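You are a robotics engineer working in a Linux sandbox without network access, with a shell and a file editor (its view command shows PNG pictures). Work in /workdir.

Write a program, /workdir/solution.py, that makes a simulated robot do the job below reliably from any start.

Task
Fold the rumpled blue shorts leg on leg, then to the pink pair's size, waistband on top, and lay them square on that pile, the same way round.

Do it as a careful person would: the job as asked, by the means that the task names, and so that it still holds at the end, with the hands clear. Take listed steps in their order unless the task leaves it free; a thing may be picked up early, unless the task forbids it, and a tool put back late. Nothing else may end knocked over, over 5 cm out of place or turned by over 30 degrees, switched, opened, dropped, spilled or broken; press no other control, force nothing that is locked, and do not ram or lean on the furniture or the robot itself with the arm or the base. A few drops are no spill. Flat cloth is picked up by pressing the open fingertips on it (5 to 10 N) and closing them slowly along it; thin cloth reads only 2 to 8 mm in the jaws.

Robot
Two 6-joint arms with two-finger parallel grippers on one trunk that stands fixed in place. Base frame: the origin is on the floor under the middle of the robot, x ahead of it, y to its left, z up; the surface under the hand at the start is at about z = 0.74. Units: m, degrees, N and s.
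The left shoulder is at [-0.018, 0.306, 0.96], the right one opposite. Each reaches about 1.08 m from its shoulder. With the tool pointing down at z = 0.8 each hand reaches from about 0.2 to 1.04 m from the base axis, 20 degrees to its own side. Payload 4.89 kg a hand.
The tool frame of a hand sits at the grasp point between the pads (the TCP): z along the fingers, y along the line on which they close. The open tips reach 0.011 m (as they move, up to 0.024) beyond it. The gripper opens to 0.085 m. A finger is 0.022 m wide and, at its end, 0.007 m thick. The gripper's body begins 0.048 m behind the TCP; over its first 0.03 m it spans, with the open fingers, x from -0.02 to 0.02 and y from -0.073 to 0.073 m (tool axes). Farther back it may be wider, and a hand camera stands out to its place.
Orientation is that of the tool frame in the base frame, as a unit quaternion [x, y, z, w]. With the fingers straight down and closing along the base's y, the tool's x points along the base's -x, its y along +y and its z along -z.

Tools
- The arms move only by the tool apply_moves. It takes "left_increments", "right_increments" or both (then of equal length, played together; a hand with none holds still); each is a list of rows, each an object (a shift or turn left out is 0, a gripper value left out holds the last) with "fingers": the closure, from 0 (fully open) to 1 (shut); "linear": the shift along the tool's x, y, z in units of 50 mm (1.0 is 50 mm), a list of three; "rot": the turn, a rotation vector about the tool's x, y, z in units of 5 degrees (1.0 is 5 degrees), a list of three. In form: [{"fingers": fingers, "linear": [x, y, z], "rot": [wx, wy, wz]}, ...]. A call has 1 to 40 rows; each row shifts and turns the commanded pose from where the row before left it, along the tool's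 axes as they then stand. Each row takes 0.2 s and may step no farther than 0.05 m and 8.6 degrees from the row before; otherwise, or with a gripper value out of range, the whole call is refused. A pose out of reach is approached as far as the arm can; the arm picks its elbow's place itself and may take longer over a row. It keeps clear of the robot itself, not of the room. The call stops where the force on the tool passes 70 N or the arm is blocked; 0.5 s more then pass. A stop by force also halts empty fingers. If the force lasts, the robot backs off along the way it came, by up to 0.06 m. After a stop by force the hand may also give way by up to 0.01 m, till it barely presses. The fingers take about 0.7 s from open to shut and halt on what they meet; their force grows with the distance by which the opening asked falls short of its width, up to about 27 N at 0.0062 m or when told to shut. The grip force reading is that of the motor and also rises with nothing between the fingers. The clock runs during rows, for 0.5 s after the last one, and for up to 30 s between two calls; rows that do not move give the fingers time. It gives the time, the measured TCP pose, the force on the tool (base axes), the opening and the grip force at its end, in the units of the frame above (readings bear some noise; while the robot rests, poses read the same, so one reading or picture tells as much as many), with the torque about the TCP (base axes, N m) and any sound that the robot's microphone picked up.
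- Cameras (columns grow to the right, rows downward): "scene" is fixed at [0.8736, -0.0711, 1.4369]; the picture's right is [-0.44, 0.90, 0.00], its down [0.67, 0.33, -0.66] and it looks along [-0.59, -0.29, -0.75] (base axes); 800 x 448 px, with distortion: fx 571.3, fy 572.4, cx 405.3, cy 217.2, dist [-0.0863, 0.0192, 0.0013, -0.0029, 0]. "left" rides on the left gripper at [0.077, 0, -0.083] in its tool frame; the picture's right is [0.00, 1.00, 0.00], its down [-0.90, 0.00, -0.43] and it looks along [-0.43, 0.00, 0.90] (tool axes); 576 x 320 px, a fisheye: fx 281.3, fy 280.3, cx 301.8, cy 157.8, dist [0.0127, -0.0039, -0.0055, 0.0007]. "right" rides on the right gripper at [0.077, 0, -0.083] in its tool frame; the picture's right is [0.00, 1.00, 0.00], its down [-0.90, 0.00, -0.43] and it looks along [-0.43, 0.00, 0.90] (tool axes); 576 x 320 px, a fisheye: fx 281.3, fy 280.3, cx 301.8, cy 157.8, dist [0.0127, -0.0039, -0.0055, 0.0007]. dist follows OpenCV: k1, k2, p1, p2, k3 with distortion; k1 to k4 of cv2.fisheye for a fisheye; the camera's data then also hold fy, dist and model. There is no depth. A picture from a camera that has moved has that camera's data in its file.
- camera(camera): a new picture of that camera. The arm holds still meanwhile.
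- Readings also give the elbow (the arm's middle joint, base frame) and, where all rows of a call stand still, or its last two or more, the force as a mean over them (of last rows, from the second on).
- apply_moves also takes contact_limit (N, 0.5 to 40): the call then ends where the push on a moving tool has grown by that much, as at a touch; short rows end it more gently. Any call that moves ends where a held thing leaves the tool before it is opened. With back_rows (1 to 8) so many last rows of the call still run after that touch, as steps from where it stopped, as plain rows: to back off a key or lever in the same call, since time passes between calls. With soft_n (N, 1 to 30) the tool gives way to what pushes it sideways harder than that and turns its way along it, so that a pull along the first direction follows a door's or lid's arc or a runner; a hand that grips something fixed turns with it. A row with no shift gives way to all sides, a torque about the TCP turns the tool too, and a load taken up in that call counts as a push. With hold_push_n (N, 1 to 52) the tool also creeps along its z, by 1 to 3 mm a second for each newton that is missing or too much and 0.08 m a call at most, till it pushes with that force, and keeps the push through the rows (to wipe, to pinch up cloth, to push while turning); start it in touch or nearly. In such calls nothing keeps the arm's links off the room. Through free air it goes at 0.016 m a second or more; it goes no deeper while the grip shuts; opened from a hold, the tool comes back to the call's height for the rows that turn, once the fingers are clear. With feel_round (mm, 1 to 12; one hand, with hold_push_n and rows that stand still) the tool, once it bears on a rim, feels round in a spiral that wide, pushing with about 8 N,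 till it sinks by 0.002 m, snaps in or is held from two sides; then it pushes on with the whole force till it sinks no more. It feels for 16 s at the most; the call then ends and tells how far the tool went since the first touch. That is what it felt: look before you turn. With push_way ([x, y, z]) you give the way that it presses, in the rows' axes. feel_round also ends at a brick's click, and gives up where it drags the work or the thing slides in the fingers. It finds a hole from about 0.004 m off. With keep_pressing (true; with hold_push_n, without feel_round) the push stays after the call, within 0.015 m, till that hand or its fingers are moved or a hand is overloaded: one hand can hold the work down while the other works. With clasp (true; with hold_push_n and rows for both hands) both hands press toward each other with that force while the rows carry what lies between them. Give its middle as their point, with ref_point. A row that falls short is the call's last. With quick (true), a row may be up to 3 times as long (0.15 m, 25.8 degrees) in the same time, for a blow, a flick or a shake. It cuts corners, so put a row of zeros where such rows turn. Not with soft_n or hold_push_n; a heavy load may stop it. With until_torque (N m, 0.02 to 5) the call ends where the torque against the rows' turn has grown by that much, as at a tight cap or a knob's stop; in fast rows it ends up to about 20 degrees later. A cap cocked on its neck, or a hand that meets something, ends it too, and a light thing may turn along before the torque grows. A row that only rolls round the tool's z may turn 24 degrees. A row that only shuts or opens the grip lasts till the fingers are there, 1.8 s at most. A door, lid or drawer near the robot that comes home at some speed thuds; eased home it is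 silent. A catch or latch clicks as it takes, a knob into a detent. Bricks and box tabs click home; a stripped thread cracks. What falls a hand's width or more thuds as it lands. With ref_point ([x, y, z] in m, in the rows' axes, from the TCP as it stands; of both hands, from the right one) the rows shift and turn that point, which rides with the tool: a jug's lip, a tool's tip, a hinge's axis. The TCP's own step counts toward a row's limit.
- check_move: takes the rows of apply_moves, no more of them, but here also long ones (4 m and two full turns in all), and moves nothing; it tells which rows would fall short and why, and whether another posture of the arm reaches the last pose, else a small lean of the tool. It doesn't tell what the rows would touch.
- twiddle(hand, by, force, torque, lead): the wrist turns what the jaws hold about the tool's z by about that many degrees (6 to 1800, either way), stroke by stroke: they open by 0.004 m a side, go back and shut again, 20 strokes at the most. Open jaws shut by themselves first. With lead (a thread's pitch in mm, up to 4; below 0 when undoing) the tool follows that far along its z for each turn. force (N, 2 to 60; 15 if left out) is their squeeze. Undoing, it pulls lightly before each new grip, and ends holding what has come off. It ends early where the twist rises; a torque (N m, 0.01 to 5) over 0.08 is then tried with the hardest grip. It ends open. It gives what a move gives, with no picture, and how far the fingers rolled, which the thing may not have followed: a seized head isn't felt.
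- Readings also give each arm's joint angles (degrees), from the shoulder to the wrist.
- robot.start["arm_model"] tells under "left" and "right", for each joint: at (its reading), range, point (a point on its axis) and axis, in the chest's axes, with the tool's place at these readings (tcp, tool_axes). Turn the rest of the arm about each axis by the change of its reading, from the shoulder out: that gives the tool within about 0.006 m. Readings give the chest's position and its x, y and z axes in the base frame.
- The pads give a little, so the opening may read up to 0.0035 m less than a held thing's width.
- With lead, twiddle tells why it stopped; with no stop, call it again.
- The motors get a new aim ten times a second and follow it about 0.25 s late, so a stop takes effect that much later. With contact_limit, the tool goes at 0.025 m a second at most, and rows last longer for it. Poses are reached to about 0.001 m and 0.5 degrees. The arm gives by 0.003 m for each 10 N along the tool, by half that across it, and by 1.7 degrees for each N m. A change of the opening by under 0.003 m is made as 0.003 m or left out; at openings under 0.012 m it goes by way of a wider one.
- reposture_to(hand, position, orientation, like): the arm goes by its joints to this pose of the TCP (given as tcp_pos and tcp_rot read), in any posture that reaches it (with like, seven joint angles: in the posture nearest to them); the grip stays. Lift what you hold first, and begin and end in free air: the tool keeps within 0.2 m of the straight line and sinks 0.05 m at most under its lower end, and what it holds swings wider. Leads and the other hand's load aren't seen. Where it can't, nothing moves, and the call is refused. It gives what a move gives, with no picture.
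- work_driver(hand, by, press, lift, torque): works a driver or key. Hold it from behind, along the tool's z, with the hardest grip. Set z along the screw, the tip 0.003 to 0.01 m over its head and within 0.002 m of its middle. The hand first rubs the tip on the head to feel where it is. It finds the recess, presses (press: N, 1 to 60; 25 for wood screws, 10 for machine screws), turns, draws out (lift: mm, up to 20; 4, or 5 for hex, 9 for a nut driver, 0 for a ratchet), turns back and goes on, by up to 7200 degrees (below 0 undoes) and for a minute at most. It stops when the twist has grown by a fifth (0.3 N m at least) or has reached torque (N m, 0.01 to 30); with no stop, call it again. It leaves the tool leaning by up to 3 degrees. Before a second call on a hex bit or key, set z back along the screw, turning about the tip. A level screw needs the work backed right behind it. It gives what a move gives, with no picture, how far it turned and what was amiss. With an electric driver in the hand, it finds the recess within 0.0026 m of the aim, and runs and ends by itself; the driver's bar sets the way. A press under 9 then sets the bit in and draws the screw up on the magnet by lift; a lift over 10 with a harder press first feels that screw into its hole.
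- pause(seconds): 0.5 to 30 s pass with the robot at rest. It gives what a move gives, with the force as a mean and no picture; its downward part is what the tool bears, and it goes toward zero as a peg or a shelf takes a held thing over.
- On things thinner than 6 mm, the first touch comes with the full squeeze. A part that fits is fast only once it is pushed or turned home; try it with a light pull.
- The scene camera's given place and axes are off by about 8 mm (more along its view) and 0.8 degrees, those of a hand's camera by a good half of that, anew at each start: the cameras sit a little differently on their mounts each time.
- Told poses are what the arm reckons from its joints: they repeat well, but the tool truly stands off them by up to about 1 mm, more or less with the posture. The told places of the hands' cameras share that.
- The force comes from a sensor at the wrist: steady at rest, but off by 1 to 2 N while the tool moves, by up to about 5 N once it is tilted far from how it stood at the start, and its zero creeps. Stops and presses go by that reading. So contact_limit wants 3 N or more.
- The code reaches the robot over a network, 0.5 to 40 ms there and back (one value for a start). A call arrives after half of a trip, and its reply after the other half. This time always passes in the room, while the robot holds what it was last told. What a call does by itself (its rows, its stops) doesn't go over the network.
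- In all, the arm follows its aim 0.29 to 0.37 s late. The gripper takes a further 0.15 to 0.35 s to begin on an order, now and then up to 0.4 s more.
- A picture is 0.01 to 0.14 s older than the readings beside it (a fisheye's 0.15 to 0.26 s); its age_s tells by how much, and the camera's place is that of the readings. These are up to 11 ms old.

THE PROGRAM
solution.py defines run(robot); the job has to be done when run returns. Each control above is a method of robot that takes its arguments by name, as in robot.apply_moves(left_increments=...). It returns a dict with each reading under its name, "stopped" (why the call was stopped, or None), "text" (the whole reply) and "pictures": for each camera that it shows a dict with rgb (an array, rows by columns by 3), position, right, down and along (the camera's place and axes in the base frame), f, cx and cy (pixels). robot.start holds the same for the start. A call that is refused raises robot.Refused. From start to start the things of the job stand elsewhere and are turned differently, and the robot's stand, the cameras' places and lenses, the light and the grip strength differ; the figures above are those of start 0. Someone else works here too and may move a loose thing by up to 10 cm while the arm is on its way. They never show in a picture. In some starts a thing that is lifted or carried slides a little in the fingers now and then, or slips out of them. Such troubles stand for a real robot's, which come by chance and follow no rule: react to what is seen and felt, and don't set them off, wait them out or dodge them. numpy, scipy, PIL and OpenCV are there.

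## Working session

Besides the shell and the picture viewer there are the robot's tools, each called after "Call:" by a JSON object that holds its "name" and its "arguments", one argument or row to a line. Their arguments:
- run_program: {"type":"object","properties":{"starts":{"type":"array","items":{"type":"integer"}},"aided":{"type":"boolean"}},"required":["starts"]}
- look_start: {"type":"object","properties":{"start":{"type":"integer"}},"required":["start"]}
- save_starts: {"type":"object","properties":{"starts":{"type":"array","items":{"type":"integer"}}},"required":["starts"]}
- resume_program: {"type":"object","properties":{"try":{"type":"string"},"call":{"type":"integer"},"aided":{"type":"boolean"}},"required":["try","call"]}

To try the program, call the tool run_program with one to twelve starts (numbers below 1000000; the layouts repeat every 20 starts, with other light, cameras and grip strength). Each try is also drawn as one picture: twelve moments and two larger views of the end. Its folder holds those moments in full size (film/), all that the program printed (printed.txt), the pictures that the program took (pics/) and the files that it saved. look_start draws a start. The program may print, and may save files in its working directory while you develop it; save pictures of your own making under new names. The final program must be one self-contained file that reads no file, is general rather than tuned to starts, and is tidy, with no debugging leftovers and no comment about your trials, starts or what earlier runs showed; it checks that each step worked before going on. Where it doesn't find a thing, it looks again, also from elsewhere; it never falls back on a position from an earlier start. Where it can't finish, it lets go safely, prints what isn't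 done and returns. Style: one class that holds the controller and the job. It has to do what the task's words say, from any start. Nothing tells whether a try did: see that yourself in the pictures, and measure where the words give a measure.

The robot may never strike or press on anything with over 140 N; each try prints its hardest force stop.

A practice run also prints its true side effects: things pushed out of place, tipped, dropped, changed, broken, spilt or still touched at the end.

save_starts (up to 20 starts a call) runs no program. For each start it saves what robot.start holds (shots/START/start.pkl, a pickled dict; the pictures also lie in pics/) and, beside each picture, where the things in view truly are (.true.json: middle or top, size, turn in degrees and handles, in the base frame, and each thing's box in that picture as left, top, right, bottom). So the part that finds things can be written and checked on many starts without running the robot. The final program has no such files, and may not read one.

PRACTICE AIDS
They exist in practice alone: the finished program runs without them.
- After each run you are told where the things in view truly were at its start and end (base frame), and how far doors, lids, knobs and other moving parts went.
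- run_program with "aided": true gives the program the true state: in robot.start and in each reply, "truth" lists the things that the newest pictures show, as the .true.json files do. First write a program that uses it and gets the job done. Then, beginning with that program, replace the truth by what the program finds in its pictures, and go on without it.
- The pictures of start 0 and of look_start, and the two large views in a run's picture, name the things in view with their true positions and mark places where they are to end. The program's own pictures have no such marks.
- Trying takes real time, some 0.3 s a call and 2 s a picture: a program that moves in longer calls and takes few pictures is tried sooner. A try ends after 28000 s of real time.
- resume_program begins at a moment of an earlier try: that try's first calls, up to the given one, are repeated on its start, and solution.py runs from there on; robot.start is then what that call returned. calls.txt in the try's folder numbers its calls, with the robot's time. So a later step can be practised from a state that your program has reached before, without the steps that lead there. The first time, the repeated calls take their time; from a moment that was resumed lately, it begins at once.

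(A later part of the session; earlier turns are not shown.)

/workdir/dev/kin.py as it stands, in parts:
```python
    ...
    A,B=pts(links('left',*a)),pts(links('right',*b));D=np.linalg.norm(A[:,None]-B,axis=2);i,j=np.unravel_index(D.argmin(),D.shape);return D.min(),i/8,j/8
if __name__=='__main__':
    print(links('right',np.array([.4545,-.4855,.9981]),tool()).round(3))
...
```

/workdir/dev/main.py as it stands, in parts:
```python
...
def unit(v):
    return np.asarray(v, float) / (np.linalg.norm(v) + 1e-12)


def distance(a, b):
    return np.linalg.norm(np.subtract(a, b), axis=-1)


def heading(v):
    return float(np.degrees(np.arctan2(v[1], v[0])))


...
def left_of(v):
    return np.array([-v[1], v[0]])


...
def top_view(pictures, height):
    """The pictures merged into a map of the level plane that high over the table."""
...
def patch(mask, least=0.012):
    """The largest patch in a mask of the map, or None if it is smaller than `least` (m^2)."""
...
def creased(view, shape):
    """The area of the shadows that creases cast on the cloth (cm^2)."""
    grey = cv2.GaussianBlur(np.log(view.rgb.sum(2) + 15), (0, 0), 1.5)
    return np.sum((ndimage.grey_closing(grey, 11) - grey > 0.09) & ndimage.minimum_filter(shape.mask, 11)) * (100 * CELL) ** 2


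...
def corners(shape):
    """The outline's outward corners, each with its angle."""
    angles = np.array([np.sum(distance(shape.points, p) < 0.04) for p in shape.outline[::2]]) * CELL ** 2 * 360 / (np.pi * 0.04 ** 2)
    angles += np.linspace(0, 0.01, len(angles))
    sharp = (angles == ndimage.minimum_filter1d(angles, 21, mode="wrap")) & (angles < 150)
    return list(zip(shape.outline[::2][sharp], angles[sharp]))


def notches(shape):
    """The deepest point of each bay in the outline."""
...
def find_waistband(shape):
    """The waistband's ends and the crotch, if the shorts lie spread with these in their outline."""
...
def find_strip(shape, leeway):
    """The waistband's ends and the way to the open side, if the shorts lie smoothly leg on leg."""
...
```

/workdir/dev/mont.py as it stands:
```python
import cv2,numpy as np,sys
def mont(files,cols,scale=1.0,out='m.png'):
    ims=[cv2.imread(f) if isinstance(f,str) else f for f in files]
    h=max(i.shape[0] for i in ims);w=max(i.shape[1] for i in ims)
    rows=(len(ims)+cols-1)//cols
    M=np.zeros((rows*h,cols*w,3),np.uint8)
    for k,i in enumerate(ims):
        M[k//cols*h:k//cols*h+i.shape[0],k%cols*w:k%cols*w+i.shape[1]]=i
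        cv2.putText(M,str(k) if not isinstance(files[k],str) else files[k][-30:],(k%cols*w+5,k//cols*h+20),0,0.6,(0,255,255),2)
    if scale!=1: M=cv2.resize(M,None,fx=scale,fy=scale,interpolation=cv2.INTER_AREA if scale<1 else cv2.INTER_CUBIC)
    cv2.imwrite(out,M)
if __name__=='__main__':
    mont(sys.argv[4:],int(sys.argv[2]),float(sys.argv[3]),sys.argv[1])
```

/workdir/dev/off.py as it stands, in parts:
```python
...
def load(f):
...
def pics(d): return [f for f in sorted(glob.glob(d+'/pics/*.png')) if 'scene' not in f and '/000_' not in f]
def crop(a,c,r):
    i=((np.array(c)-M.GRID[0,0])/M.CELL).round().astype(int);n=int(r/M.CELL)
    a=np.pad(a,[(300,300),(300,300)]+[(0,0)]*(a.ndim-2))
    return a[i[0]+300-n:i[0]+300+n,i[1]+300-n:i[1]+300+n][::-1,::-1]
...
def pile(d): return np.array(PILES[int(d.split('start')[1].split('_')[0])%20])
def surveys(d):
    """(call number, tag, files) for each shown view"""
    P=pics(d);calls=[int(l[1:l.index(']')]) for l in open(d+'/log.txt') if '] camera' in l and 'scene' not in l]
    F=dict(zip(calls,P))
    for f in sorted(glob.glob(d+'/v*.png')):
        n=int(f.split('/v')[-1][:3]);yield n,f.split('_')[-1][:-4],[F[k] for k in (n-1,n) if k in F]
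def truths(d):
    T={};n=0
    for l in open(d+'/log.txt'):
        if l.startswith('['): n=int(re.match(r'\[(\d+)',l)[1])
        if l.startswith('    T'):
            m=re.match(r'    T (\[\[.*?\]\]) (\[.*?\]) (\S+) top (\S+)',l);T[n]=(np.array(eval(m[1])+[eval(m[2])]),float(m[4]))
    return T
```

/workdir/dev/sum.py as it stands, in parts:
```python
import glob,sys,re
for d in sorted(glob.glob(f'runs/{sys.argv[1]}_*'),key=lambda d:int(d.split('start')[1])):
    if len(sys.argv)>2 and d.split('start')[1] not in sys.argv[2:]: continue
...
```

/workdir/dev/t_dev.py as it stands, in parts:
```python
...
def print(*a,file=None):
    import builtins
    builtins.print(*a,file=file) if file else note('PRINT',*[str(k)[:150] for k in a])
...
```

View /workdir/dev/m1.png

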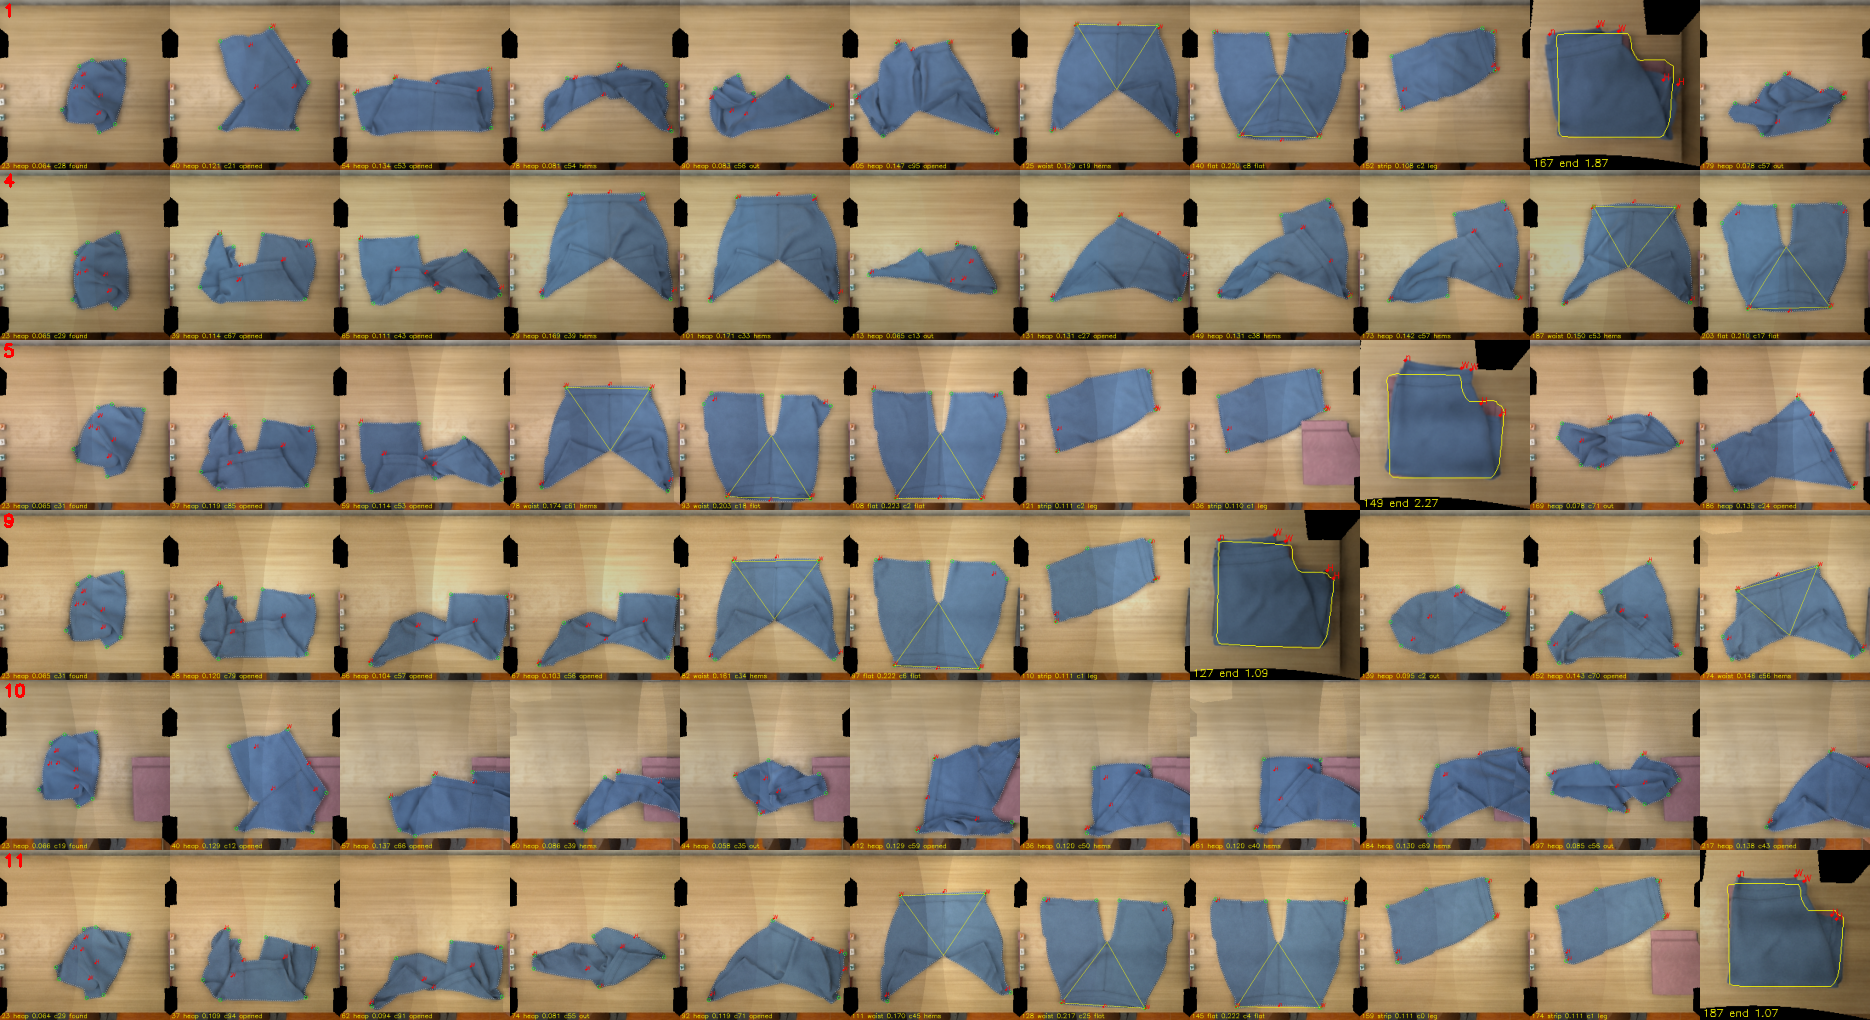

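View /workdir/dev/m2.png

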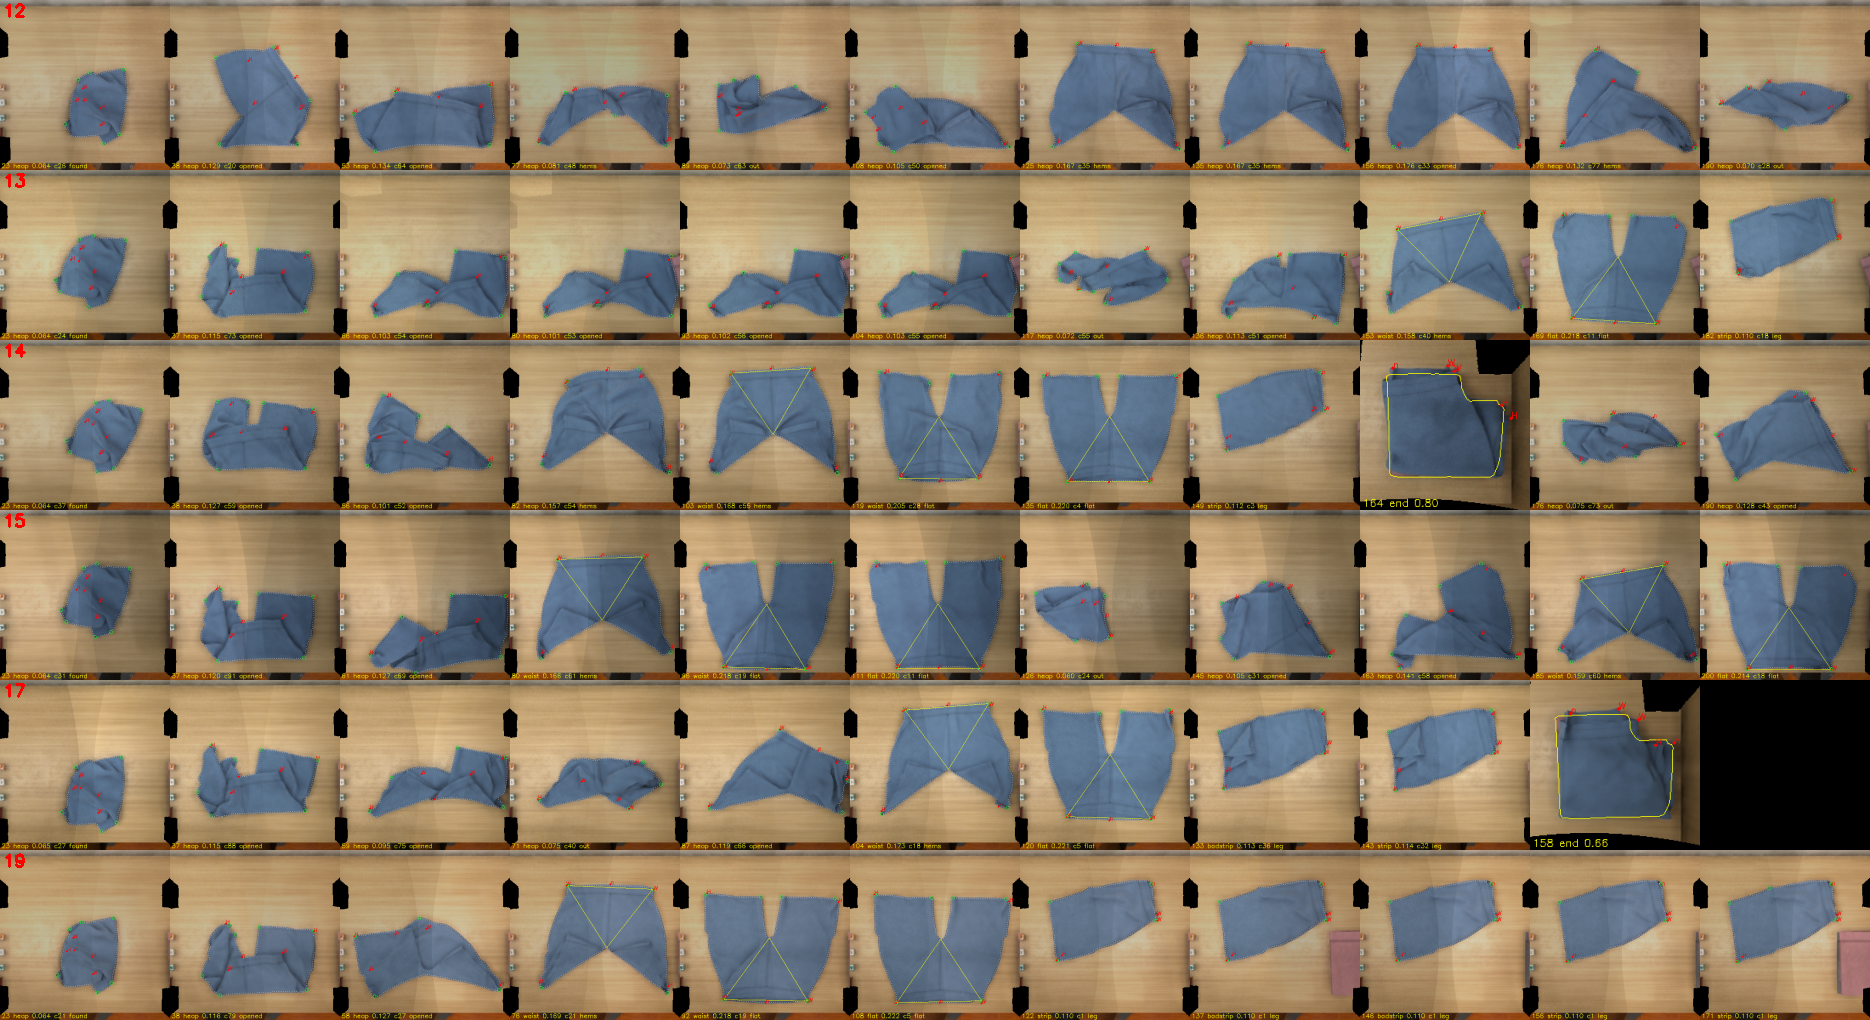

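```bash
cd /workdir && cat > /tmp/f.py <<'E'
import sys,glob,re;sys.path.insert(0,'/workdir/dev')
from off import *
np.set_printoptions(precision=3,suppress=True,linewidth=200)
for d in sorted(glob.glob('runs/02[56]_*')+glob.glob('runs/030_*')):
    if '025' in d and int(d.split('start')[1])%3: continue
    L=open(d+'/log.txt').read().split('\n');T=truths(d);T0=T[min(T)][0]
    o=T0[0,:2];e=M.unit(T0[1,:2]-o);F=np.column_stack([-M.left_of(e),e])
    H=[]
    for l in L:
        m=re.findall(r'\| [lr] \[([^\]]*)\] F\[([^\]]*)\] w([\d.]+) g(\d+)',l)
        if len(m)==2 and all(float(k[2])<25 for k in m): H.append(m)
        elif H and 'camera' in l: break
    p=[np.array(eval(k[0])) for k in H[0]];q=[np.array(eval(k[0])) for k in H[-3 if len(H)>2 else -1]]
    print(d[5:],[(k[:2]-o)@F for k in p],[k[2] for k in H[0]],[k[2] for k in H[-1]],'%.3f'%M.distance(*q))
E
python3 /tmp/f.py; python3 dev/mont.py dev/m1.png 6 0.8 $(for s in 025_start0 025_start6 026_start20; do ls runs/$s/v*.png | head -3; done) runs/030_start4/v079* runs/030_start12/v125* runs/030_start14/v082*
```

```text
025_start0 [array([-0.125, -0.053]), array([ 0.165, -0.044])] ['4.3', '5.0'] ['3.2', '4.7'] 0.316
025_start18 [array([-0.126, -0.054]), array([ 0.167, -0.046])] ['2.7', '5.4'] ['2.7', '4.1'] 0.317
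025_start3 [array([-0.106,  0.112]), array([ 0.163, -0.043])] ['5.2', '5.5'] ['4.3', '5.2'] 0.366
025_start6 [array([-0.126, -0.056]), array([ 0.164, -0.045])] ['2.5', '6.8'] ['2.5', '4.7'] 0.335Traceback (most recent call last):
  File "/tmp/f.py", line 13, in <module>
    p=[np.array(eval(k[0])) for k in H[0]];q=[np.array(eval(k[0])) for k in H[-3 if len(H)>2 else -1]]
                                     ~^^^
IndexError: list index out of range
ls: cannot access 'runs/026_start20/v*.png': No such file or directory
```

View /workdir/dev/m1.png

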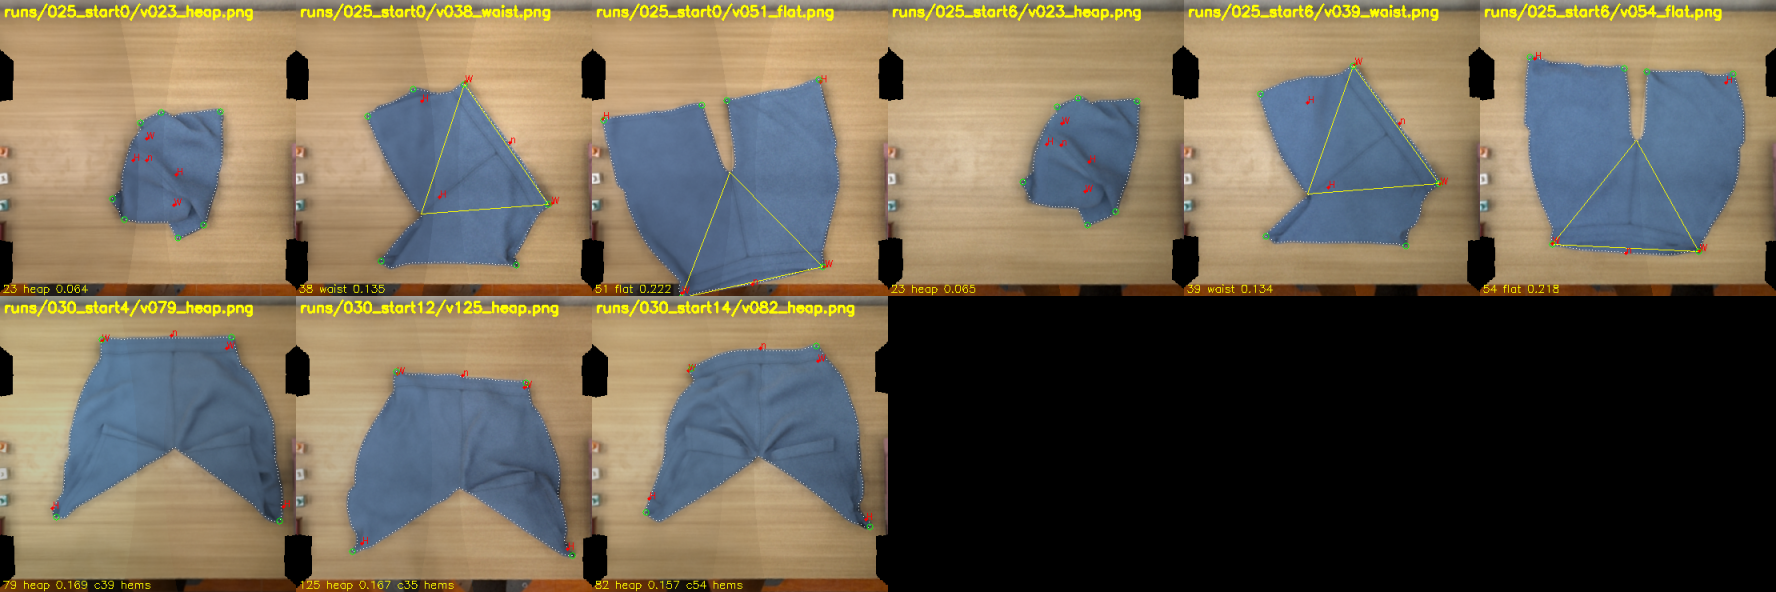

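```bash
cd /workdir && cat > dev/mkdb.py <<'E'
import sys,glob,pickle;sys.path.insert(0,'/workdir/dev')
from off import *
from multiprocessing import Pool
def one(d):
    T=truths(d);R=[]
    for n,tag,F in surveys(d):
        if tag=='end' or len(F)<2: continue
        v=M.top_view([load(f) for f in F],.008);s=M.patch(v.blue)
        if not s: continue
        s.creases=M.creased(v,s);s.rgb=np.clip(crop(v.rgb,s.centre,.36),0,255).astype(np.uint8);del s.mask
        R.append((d[5:],n,tag,s,T.get(n,(None,None))))
    return R
if __name__=='__main__':
    with Pool(2) as p: R=sum(p.map(one,sorted(glob.glob(f'runs/{sys.argv[1]}_*'))),[])
    pickle.dump(R,open(f'/tmp/db{sys.argv[1]}.pkl','wb'))
E
time python3 dev/mkdb.py 030; cat > /tmp/g.py <<'E'
import sys,pickle;sys.path.insert(0,'/workdir/dev')
import main as M,main_029 as O,numpy as np
np.set_printoptions(precision=3,suppress=True,linewidth=200)
db=pickle.load(open('/tmp/db030.pkl','rb'))
for d,n,tag,s,(T,top) in db:
    if n<24:
        o=T[0,:2];e=M.unit(T[1,:2]-o);F=np.column_stack([-M.left_of(e),e])
        print(d,*[f'{((p-o)@F*100).round().astype(int)}{a:.0f}' for p,a in sorted(M.corners(s),key=lambda c:M.heading((c[0]-o)@F))])
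db+=pickle.load(open('/tmp/db.pkl','rb'))
for d,n,tag,s,(T,top) in db:
    cs=M.corners(s)
    if n<24 or M.distance(T[2],T[3])<.27 or tag[0]=='V': continue
    k=[min(cs,key=lambda c:M.distance(c[0],T[i,:2])) for i in (2,3)];off=[M.distance(c[0],T[i,:2]) for c,i in zip(k,(2,3))]
    if max(off)>.05: print(d,n,tag,'nocorner',np.array(off),'%.3f'%s.area) if max(M.distance(s.outline,T[i,:2]).min() for i in (2,3))<.02 else 0;continue
    (a,A),(b,B)=k;mid=(a+b)/2;ac=M.unit(a-b)
    N=[np.array([abs((c-mid)@M.left_of(ac)),(c-mid)@ac]) for c in M.notches(s)];N=min(N,key=lambda c:M.distance(c,[.28,0])) if N else None
    if not M.find_waistband(s): print(d,n,tag,'off',np.array(off),'L %.3f/%.3f'%(M.distance(a,b),M.distance(T[2],T[3])),int(A),int(B),N,'area %.3f'%s.area)
for d,n,tag,s,(T,top) in db:
    if 'strip' in tag: print(d,n,tag,O.find_strip(s).flaws.round(1),'c%.0f'%s.creases,'HH %.3f WW %.3f'%(M.distance(T[0,:2],T[1,:2]),M.distance(T[2,:2],T[3,:2])))
E
python3 /tmp/g.py; grep '# pile' runs/030_*/log.txt | cut -c14-
```

```text
030_start1 [-15  -5]104 [ -9 -10]149 [19 -5]110 [14  8]142 [10 12]139 [-11  13]116
030_start10 [-15  -5]108 [-10 -10]146 [19 -5]110 [14  8]146 [10 13]140 [-11  13]117
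030_start11 [-15  -6]101 [ -9 -11]143 [19 -5]109 [13  9]145 [10 12]131 [-11  13]113 [-15   9]132
030_start12 [-15  -5]105 [ -9 -11]147 [19 -5]111 [14  9]147 [ 9 13]135 [-11  13]116
030_start13 [-15  -5]108 [19 -5]110 [14  8]148 [10 12]137 [-11  13]111 [-14   9]139
030_start14 [-15  -5]105 [ -9 -11]149 [19 -5]114 [14  8]140 [ 9 13]137 [-11  13]110 [-15   9]141
030_start15 [-15  -5]105 [-10 -10]146 [19 -5]107 [14  9]131 [10 13]135 [-11  13]109 [-15   9]138
030_start17 [-15  -6]102 [ -9 -11]146 [19 -6]108 [10 13]129 [-11  13]111
030_start19 [-15  -6]102 [ -9 -11]148 [19 -5]110 [14  8]150 [10 12]134 [-11  13]110
030_start4 [-14  -5]108 [19 -5]106 [14  8]149 [ 9 13]135 [-11  13]111
030_start5 [-15  -6]105 [19 -6]110 [14  8]144 [10 12]138 [-11  13]111 [-15   9]139
030_start9 [-15  -6]106 [-10 -11]149 [18 -6]109 [14  8]144 [ 9 12]132 [-12  13]112
030_start10 112 heap off [0.008 0.004] L 0.325/0.322 79 113 None area 0.087
030_start11 92 heap nocorner [0.009 0.072] 0.119
030_start12 125 heap off [0.006 0.012] L 0.325/0.321 96 120 [ 0.277 -0.023] area 0.167
030_start12 135 heap off [0.006 0.012] L 0.325/0.321 95 116 [ 0.279 -0.023] area 0.167
030_start12 156 heap off [0.005 0.012] L 0.320/0.316 91 111 [ 0.287 -0.02 ] area 0.176
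030_start13 117 heap off [0.007 0.005] L 0.330/0.342 97 110 [0.065 0.045] area 0.072
030_start13 136 heap off [0.004 0.006] L 0.302/0.311 106 120 [ 0.095 -0.046] area 0.113
030_start14 82 heap off [0.009 0.039] L 0.317/0.325 117 123 [0.247 0.031] area 0.157
030_start14 176 heap off [0.008 0.004] L 0.326/0.332 74 112 [ 0.047 -0.179] area 0.075
030_start14 190 heap off [0.006 0.045] L 0.398/0.357 63 146 [ 0.263 -0.008] area 0.128
030_start15 145 heap nocorner [0.019 0.115] 0.105
030_start15 163 heap nocorner [0.013 0.118] 0.141
030_start17 87 heap off [0.002 0.01 ] L 0.370/0.363 111 127 [ 0.201 -0.009] area 0.119
030_start4 79 heap off [0.004 0.03 ] L 0.324/0.313 107 116 [ 0.275 -0.016] area 0.169
030_start4 101 heap off [0.004 0.017] L 0.336/0.332 106 128 [ 0.275 -0.006] area 0.171
030_start4 131 heap off [0.002 0.01 ] L 0.354/0.351 109 112 [ 0.237 -0.03 ] area 0.131
030_start5 169 heap off [0.008 0.008] L 0.317/0.329 95 141 [ 0.131 -0.058] area 0.078
030_start5 186 heap nocorner [0.013 0.091] 0.135
025_start16 153 waist off [0.014 0.027] L 0.328/0.299 102 93 [0.247 0.021] area 0.150
025_start5 87 waist off [0.049 0.005] L 0.312/0.284 129 112 [0.268 0.026] area 0.148
025_start5 136 heap off [0.042 0.008] L 0.318/0.306 145 105 [0.252 0.036] area 0.158
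025_start7 61 heap off [0.016 0.039] L 0.347/0.297 124 108 [0.326 0.153] area 0.127
025_start8 50 heap off [0.009 0.008] L 0.351/0.344 108 107 [ 0.268 -0.015] area 0.136
025_start8 69 heap off [0.007 0.012] L 0.337/0.331 98 118 [ 0.204 -0.075] area 0.100
026_start21 137 open off [0.006 0.027] L 0.359/0.356 89 141 [ 0.239 -0.014] area 0.156
026_start23 128 open off [0.004 0.04 ] L 0.312/0.312 92 120 [ 0.256 -0.027] area 0.162
026_start26 73 open off [0.005 0.045] L 0.375/0.359 97 145 [ 0.228 -0.011] area 0.143
026_start26 92 open nocorner [0.01  0.095] 0.132
026_start26 124 open nocorner [0.008 0.101] 0.122
026_start26 154 open off [0.002 0.01 ] L 0.297/0.301 127 149 [ 0.037 -0.073] area 0.099
026_start27 125 open nocorner [0.004 0.122] 0.122
026_start38 77 open off [0.043 0.014] L 0.388/0.333 139 122 [ 0.168 -0.005] area 0.130
026_start38 150 open off [0.004 0.017] L 0.370/0.350 115 146 [0.179 0.084] area 0.110
030_start1 152 strip [-0.4  0.1 -0.4 -0.4 -0.4] c1 HH 0.080 WW 0.025
030_start11 159 strip [-0.1  0.3 -0.8 -0.  -0.2] c0 HH 0.034 WW 0.008
030_start11 174 strip [-0.1  0.3 -0.7 -0.  -0.2] c1 HH 0.034 WW 0.008
030_start13 182 strip [-0.3 -0.1 -0.5 -0.3 -0.2] c18 HH 0.013 WW 0.013
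030_start14 149 strip [-0.4  0.2 -0.3 -0.1 -0.1] c3 HH 0.047 WW 0.056
030_start17 133 badstrip [-0.8  0.4 -0.3  0.5  0. ] c36 HH 0.079 WW 0.043
030_start17 143 strip [-0.7  0.5 -0.2  0.4  0. ] c33 HH 0.080 WW 0.043
030_start19 122 strip [-0.2  0.5 -0.9 -0.  -0.2] c1 HH 0.033 WW 0.025
030_start19 137 badstrip [-0.1  0.5 -1.  -0.  -0.2] c1 HH 0.033 WW 0.025
030_start19 146 badstrip [-0.1  0.5 -1.  -0.  -0.2] c1 HH 0.033 WW 0.025
030_start19 156 strip [-0.1  0.6 -0.9  0.  -0.2] c1 HH 0.035 WW 0.025
030_start19 171 strip [-0.1  0.6 -0.9  0.  -0.2] c1 HH 0.035 WW 0.025
030_start5 121 strip [ 0.2  0.1 -0.9  0.  -0.2] c2 HH 0.098 WW 0.011
030_start5 136 strip [ 0.2  0.1 -0.8 -0.  -0.2] c1 HH 0.098 WW 0.011
030_start9 110 strip [-0.4  0.2 -0.3  0.2 -0.1] c1 HH 0.033 WW 0.008
025_start0 63 strip [-0.8  0.4 -0.3  0.3 -0. ] c8 HH 0.079 WW 0.023
025_start18 64 strip [-1.  -0.2 -0.2  0.6  0. ] c26 HH 0.078 WW 0.060
025_start2 113 strip [-0.4  0.1 -0.2  0.6  0.2] c8 HH 0.065 WW 0.032
025_start3 116 strip [-0.4  0.6 -0.4  0.1 -0.1] c0 HH 0.066 WW 0.003
025_start6 66 strip [-0.6  0.7 -0.2  0.2  0.2] c7 HH 0.095 WW 0.007
025_start7 127 strip [-0.1  0.5 -0.9 -0.3 -0.1] c19 HH 0.055 WW 0.017
025_start8 115 strip [-0.3  0.2 -0.5  0.2 -0.2] c5 HH 0.037 WW 0.022
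t1/log.txt:  # pile [ 0.422 -0.559] [0.268 0.302] -0.0 room [-0.224  0.464 -0.176  0.865]
t10/log.txt:  # pile [ 0.57  -0.409] [0.268 0.302] -0.0 room [-0.262  0.464 -0.176  0.559]
t11/log.txt:  # pile [ 0.5709 -0.6589] [0.268 0.299] 0.6 room [-0.225  0.463 -0.174  0.865]
t12/log.txt:  # pile [ 0.522 -0.458] [0.268 0.304] -0.0 room [-0.222  0.464 -0.177  0.866]
t13/log.txt:  # pile [ 0.471 -0.41 ] [0.266 0.3  ] -0.0 room [-0.221  0.465 -0.175  0.866]
t14/log.txt:  # pile [ 0.421 -0.608] [0.266 0.3  ] -0.0 room [-0.221  0.463 -0.175  0.866]
t15/log.txt:  # pile [ 0.522 -0.457] [0.268 0.302] -0.0 room [-0.224  0.464 -0.176  0.865]
t17/log.txt:  # pile [ 0.422 -0.56 ] [0.268 0.304] -0.0 room [-0.224  0.464 -0.177  0.866]
t19/log.txt:  # pile [ 0.47  -0.661] [0.268 0.302] -0.0 room [-0.222  0.464 -0.176  0.867]
t4/log.txt:  # pile [ 0.422 -0.561] [0.268 0.302] -0.0 room [-0.224  0.464 -0.176  0.867]
t5/log.txt:  # pile [ 0.57 -0.71] [0.268 0.304] -0.0 room [-0.224  0.462 -0.177  0.868]
t9/log.txt:  # pile [ 0.569 -0.41 ] [0.266 0.3  ] -0.0 room [-0.221  0.463 -0.175  0.87 ]
real	0m15.028s
user	0m27.067s
sys	0m2.055s
```

```bash
cd /workdir && cat > /tmp/g.py <<'E'
import sys,pickle;sys.path.insert(0,'/workdir/dev')
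from off import *
np.set_printoptions(precision=3,suppress=True,linewidth=200)
db=pickle.load(open('/tmp/db030.pkl','rb'))
for d,n,tag,s,(T,top) in db:
    if n<24:
        o=T[0,:2];e=M.unit(T[1,:2]-o);F=np.column_stack([-M.left_of(e),e]);out=[]
        for r in (.015,.02,.03):
            ang=np.array([np.sum(M.distance(s.points,p)<r) for p in s.outline])*M.CELL**2*360/np.pi/r**2
            out.append([int(ang[M.distance((s.outline-o)@F,c)<.02].min()) for c in ((-.15,-.055),(-.11,.13),(.19,-.055))])
        print(d,*out)
d='runs/030_start10';P=pics(d);v=M.top_view([load(f) for f in P[2:8]],0.)
c=np.array([.6,.1]);f=lambda a:cv2.applyColorMap(np.clip(a,0,255).astype(np.uint8),cv2.COLORMAP_JET)
im=np.hstack([np.clip(crop(v.rgb,c,.55),0,255).astype(np.uint8)[...,::-1],f(crop((v.cold+1)*200*v.seen,c,.55)),f(crop((v.magenta+.2)*600*v.seen,c,.55))])
cv2.imwrite('dev/m2.png',cv2.resize(im,None,fx=.8,fy=.8))
for d in sorted(glob.glob('runs/030*')):
    P=pics(d);p=pile(d);o=[]
    for f in P[4:6]:
        v=M.top_view([load(f)],0.);G=M.GRID-p;t=v.seen&(G[...,0]>-.18)&(G[...,0]<.44)&(G[...,1]>.2)&(G[...,1]<.8);b=M.patch(v.blue).mask
        t&=~M.ndimage.maximum_filter(b,15);o+=[np.percentile(v.cold[t],[1,50,99.9]),np.percentile(v.magenta[t],[50,99.9]),np.percentile(v.cold[b&v.seen],[2,50])]
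    print(d[14:],*[k.round(2) for k in o])
E
python3 /tmp/g.py; python3 dev/mont.py dev/m1.png 4 1.2 runs/030_start1/v040* runs/030_start10/v040* runs/030_start12/v038* runs/030_start12/v156*
```

```text
030_start1 [126, 140, 150] [115, 126, 132] [107, 117, 118]
030_start10 [130, 136, 148] [119, 123, 132] [111, 116, 119]
030_start11 [120, 130, 138] [108, 119, 124] [103, 112, 114]
030_start12 [126, 138, 138] [115, 127, 126] [108, 118, 113]
030_start13 [124, 128, 144] [114, 116, 128] [108, 109, 116]
030_start14 [128, 124, 148] [115, 114, 134] [107, 108, 119]
030_start15 [128, 130, 140] [116, 119, 124] [109, 111, 114]
030_start17 [124, 136, 142] [113, 123, 128] [105, 114, 115]
030_start19 [116, 136, 140] [106, 121, 126] [102, 111, 112]
030_start4 [130, 128, 138] [120, 119, 126] [112, 112, 113]
030_start5 [126, 126, 144] [114, 115, 129] [108, 110, 118]
030_start9 [124, 132, 138] [114, 121, 126] [107, 113, 115]
1 [-0.53 -0.44 -0.3 ] [-0.13 -0.06] [0.28 0.5 ] [-0.54 -0.48 -0.31] [-0.13 -0.06] [0.26 0.46]
10 [-0.43 -0.35 -0.21] [-0.12 -0.06] [0.29 0.56] [-0.44 -0.38 -0.23] [-0.1  -0.03] [0.29 0.54]
11 [-0.63 -0.54 -0.34] [-0.15 -0.08] [0.24 0.38] [-0.61 -0.53 -0.38] [-0.19 -0.12] [0.25 0.37]
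12 [-0.52 -0.41 -0.14] [-0.14 -0.06] [0.28 0.45] [-0.56 -0.47 -0.34] [-0.11 -0.04] [0.25 0.4 ]
13 [-0.56 -0.47 -0.22] [-0.17 -0.1 ] [0.26 0.42] [-0.5  -0.42 -0.24] [-0.15 -0.1 ] [0.27 0.47]
14 [-0.55 -0.45 -0.26] [-0.15 -0.08] [0.27 0.45] [-0.55 -0.48 -0.33] [-0.14 -0.06] [0.27 0.43]
15 [-0.56 -0.48 -0.34] [-0.12 -0.06] [0.27 0.44] [-0.53 -0.46 -0.32] [-0.14 -0.07] [0.28 0.48]
17 [-0.58 -0.49 -0.33] [-0.14 -0.07] [0.27 0.43] [-0.57 -0.49 -0.33] [-0.15 -0.08] [0.26 0.42]
19 [-0.62 -0.51 -0.25] [-0.14 -0.07] [0.23 0.35] [-0.6  -0.5  -0.26] [-0.14 -0.06] [0.21 0.31]
4 [-0.48 -0.38 -0.15] [-0.18 -0.12] [0.3  0.51] [-0.56 -0.49 -0.34] [-0.15 -0.08] [0.25 0.41]
5 [-0.54 -0.46 -0.31] [-0.08 -0.02] [0.28 0.46] [-0.5  -0.43 -0.28] [-0.11 -0.05] [0.28 0.47]
9 [-0.61 -0.52 -0.33] [-0.16 -0.1 ] [0.26 0.39] [-0.54 -0.45 -0.3 ] [-0.17 -0.1 ] [0.27 0.44]
```

View /workdir/dev/m1.png

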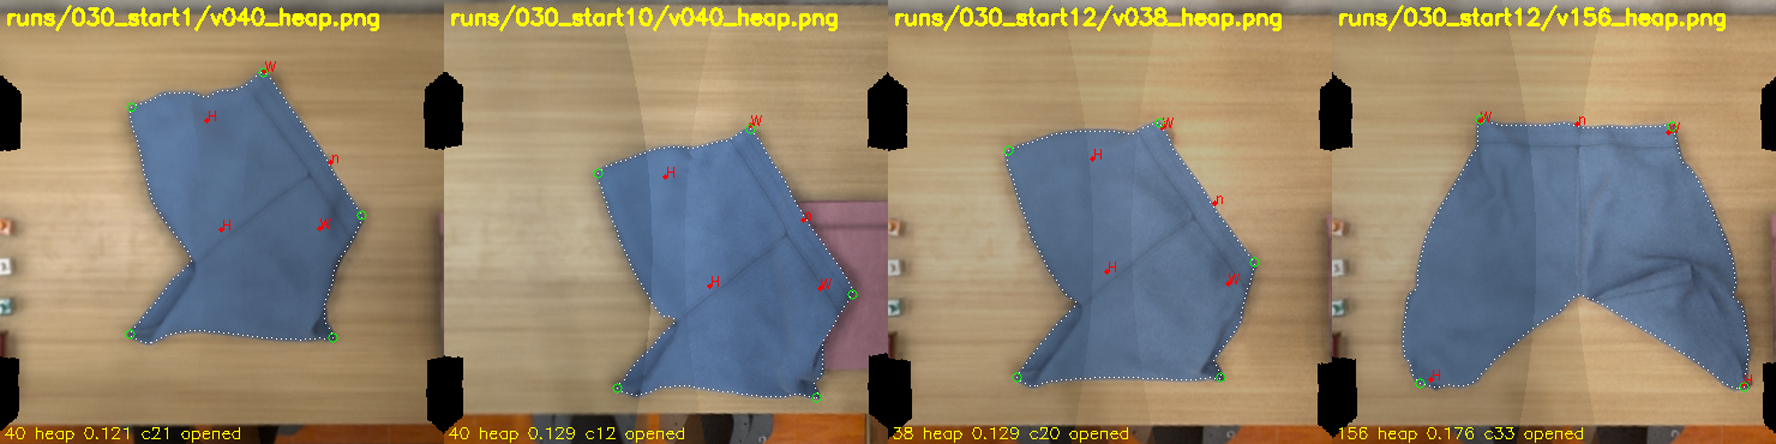

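View /workdir/dev/m2.png

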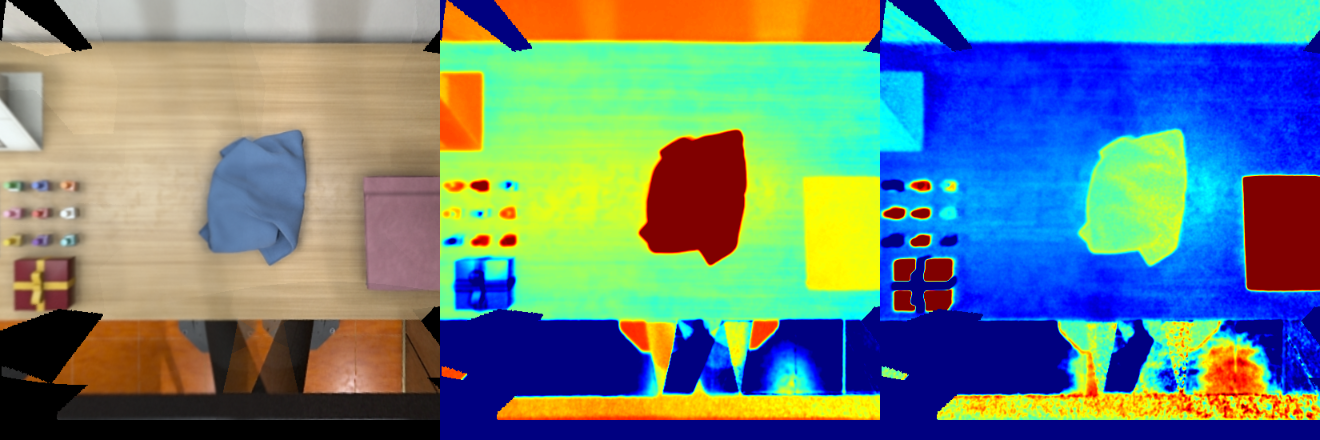

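```bash
cd /workdir && grep -v '^    T' runs/030_start13/log.txt | awk '/^\[6[0-9] |^\[7[0-9] |^\[8[0-9] |^\[9[0-9] /' | grep -v seconds | cut -c1-215 | head -34; grep -v '^    T' runs/030_start1/log.txt | tail -9 | cut -c1-200; tail -8 runs/030_start1/log.txt | grep '^    T' | cut -c1-260;  ls runs/030_start1/film; grep -B3 -A3 'force on the' runs/030_start12/log.txt | grep -v '^    T' | cut -c1-260;  grep -B6 'held thing' runs/030_start15/log.txt | grep -v '^    T' | cut -c1-260
```

```text
[63 t=97 r=881] left=3 right=3 quick=True | l [0.694, 0.181, 1.179] F[-1.2, 0.2, 1.2] w85.1 g0 | r [0.692, -0.284, 1.181] F[-1.0, 0.1, 0.4] w85.1 g0
[67 t=104 r=891] left=14 right=14 quick=True | l [0.348, 0.304, 0.865] F[1.1, 1.1, -0.1] w39.7 g0 | r [0.572, -0.237, 0.865] F[0.3, 0.0, 0.3] w40.3 g0
[68 t=106 r=904] left=5 right=5 | l [0.346, 0.306, 0.766] F[0.2, 0.6, 3.1] w40.0 g0 | r [0.572, -0.236, 0.769] F[1.1, -0.2, 10.6] w44.2 g2
[69 t=108 r=914] left=4 hold_push_n=7 | l [0.346, 0.306, 0.766] F[-0.5, 0.9, 6.4] w40.0 g0
[70 t=136 r=1116] left=15 right=15 | l [0.346, 0.305, 0.784] F[-0.1, -0.4, 0.0] w4.5 g45 | r [0.571, -0.236, 0.786] F[0.2, 0.1, -0.7] w32.6 g26
[71 t=138 r=1127] left=1 right=1 | l [0.346, 0.305, 0.784] F[0.0, 0.0, 0.2] w51.2 g0 | r [0.571, -0.236, 0.787] F[-0.9, 1.1, 1.6] w52.5 g0
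[72 t=139 r=1130] left=3 right=3 | l [0.346, 0.305, 0.884] F[-0.3, 0.6, -0.4] w51.2 g0 | r [0.57, -0.236, 0.886] F[-0.2, 0.0, -0.3] w51.2 g0
[73 t=142 r=1132] left=10 right=10 quick=True | l [0.544, 0.332, 1.179] F[-0.2, 0.1, 0.7] w85.1 g0 | r [0.545, -0.135, 1.181] F[-0.6, 0.0, 0.0] w85.1 g0
[77 t=146 r=1137] left=3 right=3 quick=True | l [0.693, 0.18, 1.18] F[0.1, 0.3, 0.4] w85.1 g0 | r [0.694, -0.284, 1.178] F[-1.4, 0.1, 0.6] w85.1 g0
[81 t=153 r=1146] left=14 right=14 quick=True | l [0.349, 0.306, 0.864] F[-0.5, 0.3, 0.8] w40.3 g0 | r [0.573, -0.214, 0.865] F[0.5, 0.2, 0.6] w40.3 g0
[82 t=156 r=1160] left=5 right=5 | l [0.348, 0.305, 0.767] F[0.2, -0.4, 4.3] w40.6 g0 | r [0.575, -0.215, 0.767] F[1.7, 1.4, 6.2] w41.3 g2
[83 t=175 r=1324] left=15 right=15 | l [0.348, 0.306, 0.787] F[0.2, -1.1, -0.1] w4.5 g45 | r [0.574, -0.215, 0.786] F[0.3, 0.5, -1.4] w1.9 g8
[84 t=176 r=1331] right=2 | r [0.574, -0.215, 0.787] F[-0.4, 1.7, -0.3] w1.3 g2 !!stopped in row 2 (right hand): the held thing left the tool; the commanded pose is now the measured one
[85 t=178 r=1340] left=1 right=1 | l [0.348, 0.305, 0.787] F[0.1, -0.2, 0.1] w51.5 g0 | r [0.574, -0.215, 0.787] F[0.2, 0.0, 0.0] w50.9 g0
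[86 t=180 r=1341] left=3 right=3 | l [0.348, 0.305, 0.886] F[0.0, 0.4, -0.3] w51.5 g0 | r [0.574, -0.215, 0.887] F[-0.2, 0.1, 0.0] w50.9 g0
[87 t=182 r=1343] left=10 right=10 quick=True | l [0.544, 0.332, 1.18] F[-0.7, -0.1, 0.6] w85.1 g0 | r [0.544, -0.136, 1.18] F[-1.0, 0.0, 0.0] w85.1 g0
[91 t=186 r=1349] right=9 quick=True | r [0.523, -0.34, 1.139] F[1.1, 0.0, 0.2] w85.1 g0
[94 t=191 r=1354] left=10 right=10 quick=True | l [0.374, 0.309, 0.865] F[0.6, 0.5, 0.0] w39.7 g0 | r [0.572, -0.215, 0.897] F[0.1, 0.0, 0.3] w40.3 g0
[95 t=193 r=1360] left=5 right=5 | l [0.372, 0.308, 0.766] F[0.0, 1.0, 6.1] w40.0 g0 | r [0.572, -0.214, 0.797] F[0.2, 0.1, 0.0] w40.3 g0
[96 t=194 r=1370] right=4 hold_push_n=7 | r [0.572, -0.214, 0.791] F[-0.2, 0.6, 5.1] w40.6 g1
[97 t=204 r=1431] left=15 right=15 | l [0.373, 0.308, 0.785] F[1.0, -0.1, 0.0] w4.5 g7 | r [0.572, -0.214, 0.811] F[0.1, 0.2, -0.8] w0.0 g34
[98 t=205 r=1442] left=2 | l [0.373, 0.308, 0.785] F[1.3, -0.2, 0.0] w3.2 g45
[99 t=207 r=1450] left=1 right=1 | l [0.372, 0.309, 0.785] F[1.0, 0.0, 0.1] w50.9 g0 | r [0.572, -0.214, 0.811] F[0.2, 0.3, -0.8] w51.2 g0
[188 t=428 r=2721] left=1 right=1 | l [0.46, 0.165, 1.293] F[-0.2, -1.4, -1.3] w2.1 g36 | r [0.46, -0.307, 1.293] F[0.1, 2.1, -1.2] w4.8 g36
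[189 t=429 r=2724] left=1 right=1 | l [0.46, 0.166, 1.293] F[-0.3, -1.7, -1.0] w2.1 g36 | r [0.461, -0.314, 1.293] F[-1.4, 2.1, -0.6] w4.8 g36
[190 t=430 r=2727] left=1 right=1 | l [0.461, 0.166, 1.293] F[-0.5, -1.9, -0.9] w2.1 g36 | r [0.459, -0.32, 1.292] F[-0.5, 3.1, -1.3] w4.8 g36
[191 t=435 r=2755] left=17 right=17 quick=True | l [0.36, 0.168, 0.776] F[-0.2, -0.3, 0.3] w2.1 g36 | r [0.362, -0.303, 0.775] F[0.1, 1.0, 1.1] w4.8 g36
[192 t=437 r=2764] left=1 right=1 | l [0.36, 0.168, 0.776] F[-0.3, 0.1, 0.0] w44.9 g0 | r [0.362, -0.303, 0.775] F[0.0, 0.9, 0.2] w44.9 g0
[193 t=438 r=2769] left=3 right=3 | l [0.36, 0.168, 0.876] F[-0.6, 0.4, -0.6] w44.9 g0 | r [0.362, -0.303, 0.875] F[-0.1, 0.9, 0.0] w44.9 g0
  # taut 0.485
  # PRINT Not done: the blue shorts do not lie neatly folded on the pile; they were last opened
  # DONE ['found', 'opened', 'opened', 'opened by the hems', 'shaken out', 'opened', 'opened by the hems', 'laid flat', 'leg on leg', 'on the pile', 'found untidy', 'shaken out', 'opened'] t 438.3
    T [[0.572, 0.246, 0.746], [0.646, -0.092, 0.749], [0.366, -0.327, 0.743], [0.645, -0.165, 0.772]] [0.504, -0.248, 0.748] 0.55 top 0.786 [[0.647, -0.199, 0.748], [0.596, 0.249, 0.75], [0.36, 0.199, 0.75], [0.361, -0.335, 0.761]]
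    T [[0.572, 0.246, 0.746], [0.646, -0.092, 0.749], [0.371, -0.328, 0.749], [0.645, -0.165, 0.772]] [0.505, -0.247, 0.749] 0.55 top 0.786 [[0.647, -0.199, 0.748], [0.596, 0.249, 0.75], [0.346, 0.185, 0.746], [0.359, -0.34, 0.753]]
    T [[0.572, 0.246, 0.746], [0.646, -0.092, 0.749], [0.361, -0.328, 0.76], [0.645, -0.165, 0.772]] [0.505, -0.247, 0.749] 0.56 top 0.786 [[0.647, -0.199, 0.748], [0.596, 0.249, 0.75], [0.346, 0.185, 0.746], [0.346, -0.338, 0.758]]
00_0s.png
01_16s.png
02_43s.png
03_63s.png
04_95s.png
05_117s.png
06_154s.png
07_192s.png
08_246s.png
09_294s.png
10_375s.png
11_438s.png
[128 t=250 r=1652] left=4 right=4 hold_push_n=7 | l [0.391, 0.267, 0.762] F[-1.7, 0.5, 9.2] w40.7 g1 | r [0.379, -0.251, 0.762] F[-0.8, 0.1, 10.1] w40.7 g1
[129 t=251 r=1661] left=15 right=15 | l [0.391, 0.267, 0.764] F[-0.2, 0.0, -0.5] w17.2 g0 | r [0.379, -0.25, 0.764] F[-0.9, 0.3, 4.4] w17.2 g1 !!stopped in row 3 (left hand): the force on the tool passed its limit at 70 N (the readings are from after the stop)
  # PRINT Setback: stopped in row 3 (left hand): the force on the tool passed its limit at 70 N (the readings are from after the stop); the commanded pose is now the mea
[130 t=253 r=1666] left=1 right=1 | l [0.391, 0.267, 0.764] F[-0.4, -0.2, -1.1] w51.2 g0 | r [0.379, -0.25, 0.763] F[0.4, -0.1, 0.0] w51.7 g0
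[131 t=254 r=1669] left=3 right=3 | l [0.39, 0.267, 0.864] F[-0.8, -0.1, -1.5] w51.2 g0 | r [0.379, -0.25, 0.864] F[0.3, 0.2, -0.3] w51.7 g0
[113 t=223 r=1565] left=5 right=5 | l [0.588, 0.04, 0.765] F[-0.2, -0.1, 0.7] w45.2 g0 | r [0.344, 0.037, 0.766] F[0.2, -0.5, 4.7] w44.9 g1
[114 t=225 r=1575] left=4 hold_push_n=7 | l [0.588, 0.039, 0.764] F[-1.2, 0.4, 5.4] w45.2 g0
[115 t=234 r=1657] left=15 right=15 | l [0.588, 0.04, 0.784] F[-0.5, 0.5, -0.5] w3.6 g35 | r [0.344, 0.037, 0.787] F[0.7, -0.3, -1.5] w8.3 g16
[116 t=240 r=1698] left=26 right=26 | l [0.472, 0.243, 1.154] F[-0.1, -0.2, -2.8] w3.6 g35 | r [0.4, 0.04, 1.27] F[0.0, -0.2, -0.4] w0.0 g25 !!stopped in row 26 (right hand): the held thing left the tool; the commanded pose is now the measured one
  # PRINT Setback: stopped in row 26 (right hand): the held thing left the tool; the commanded pose is now the measured one
```

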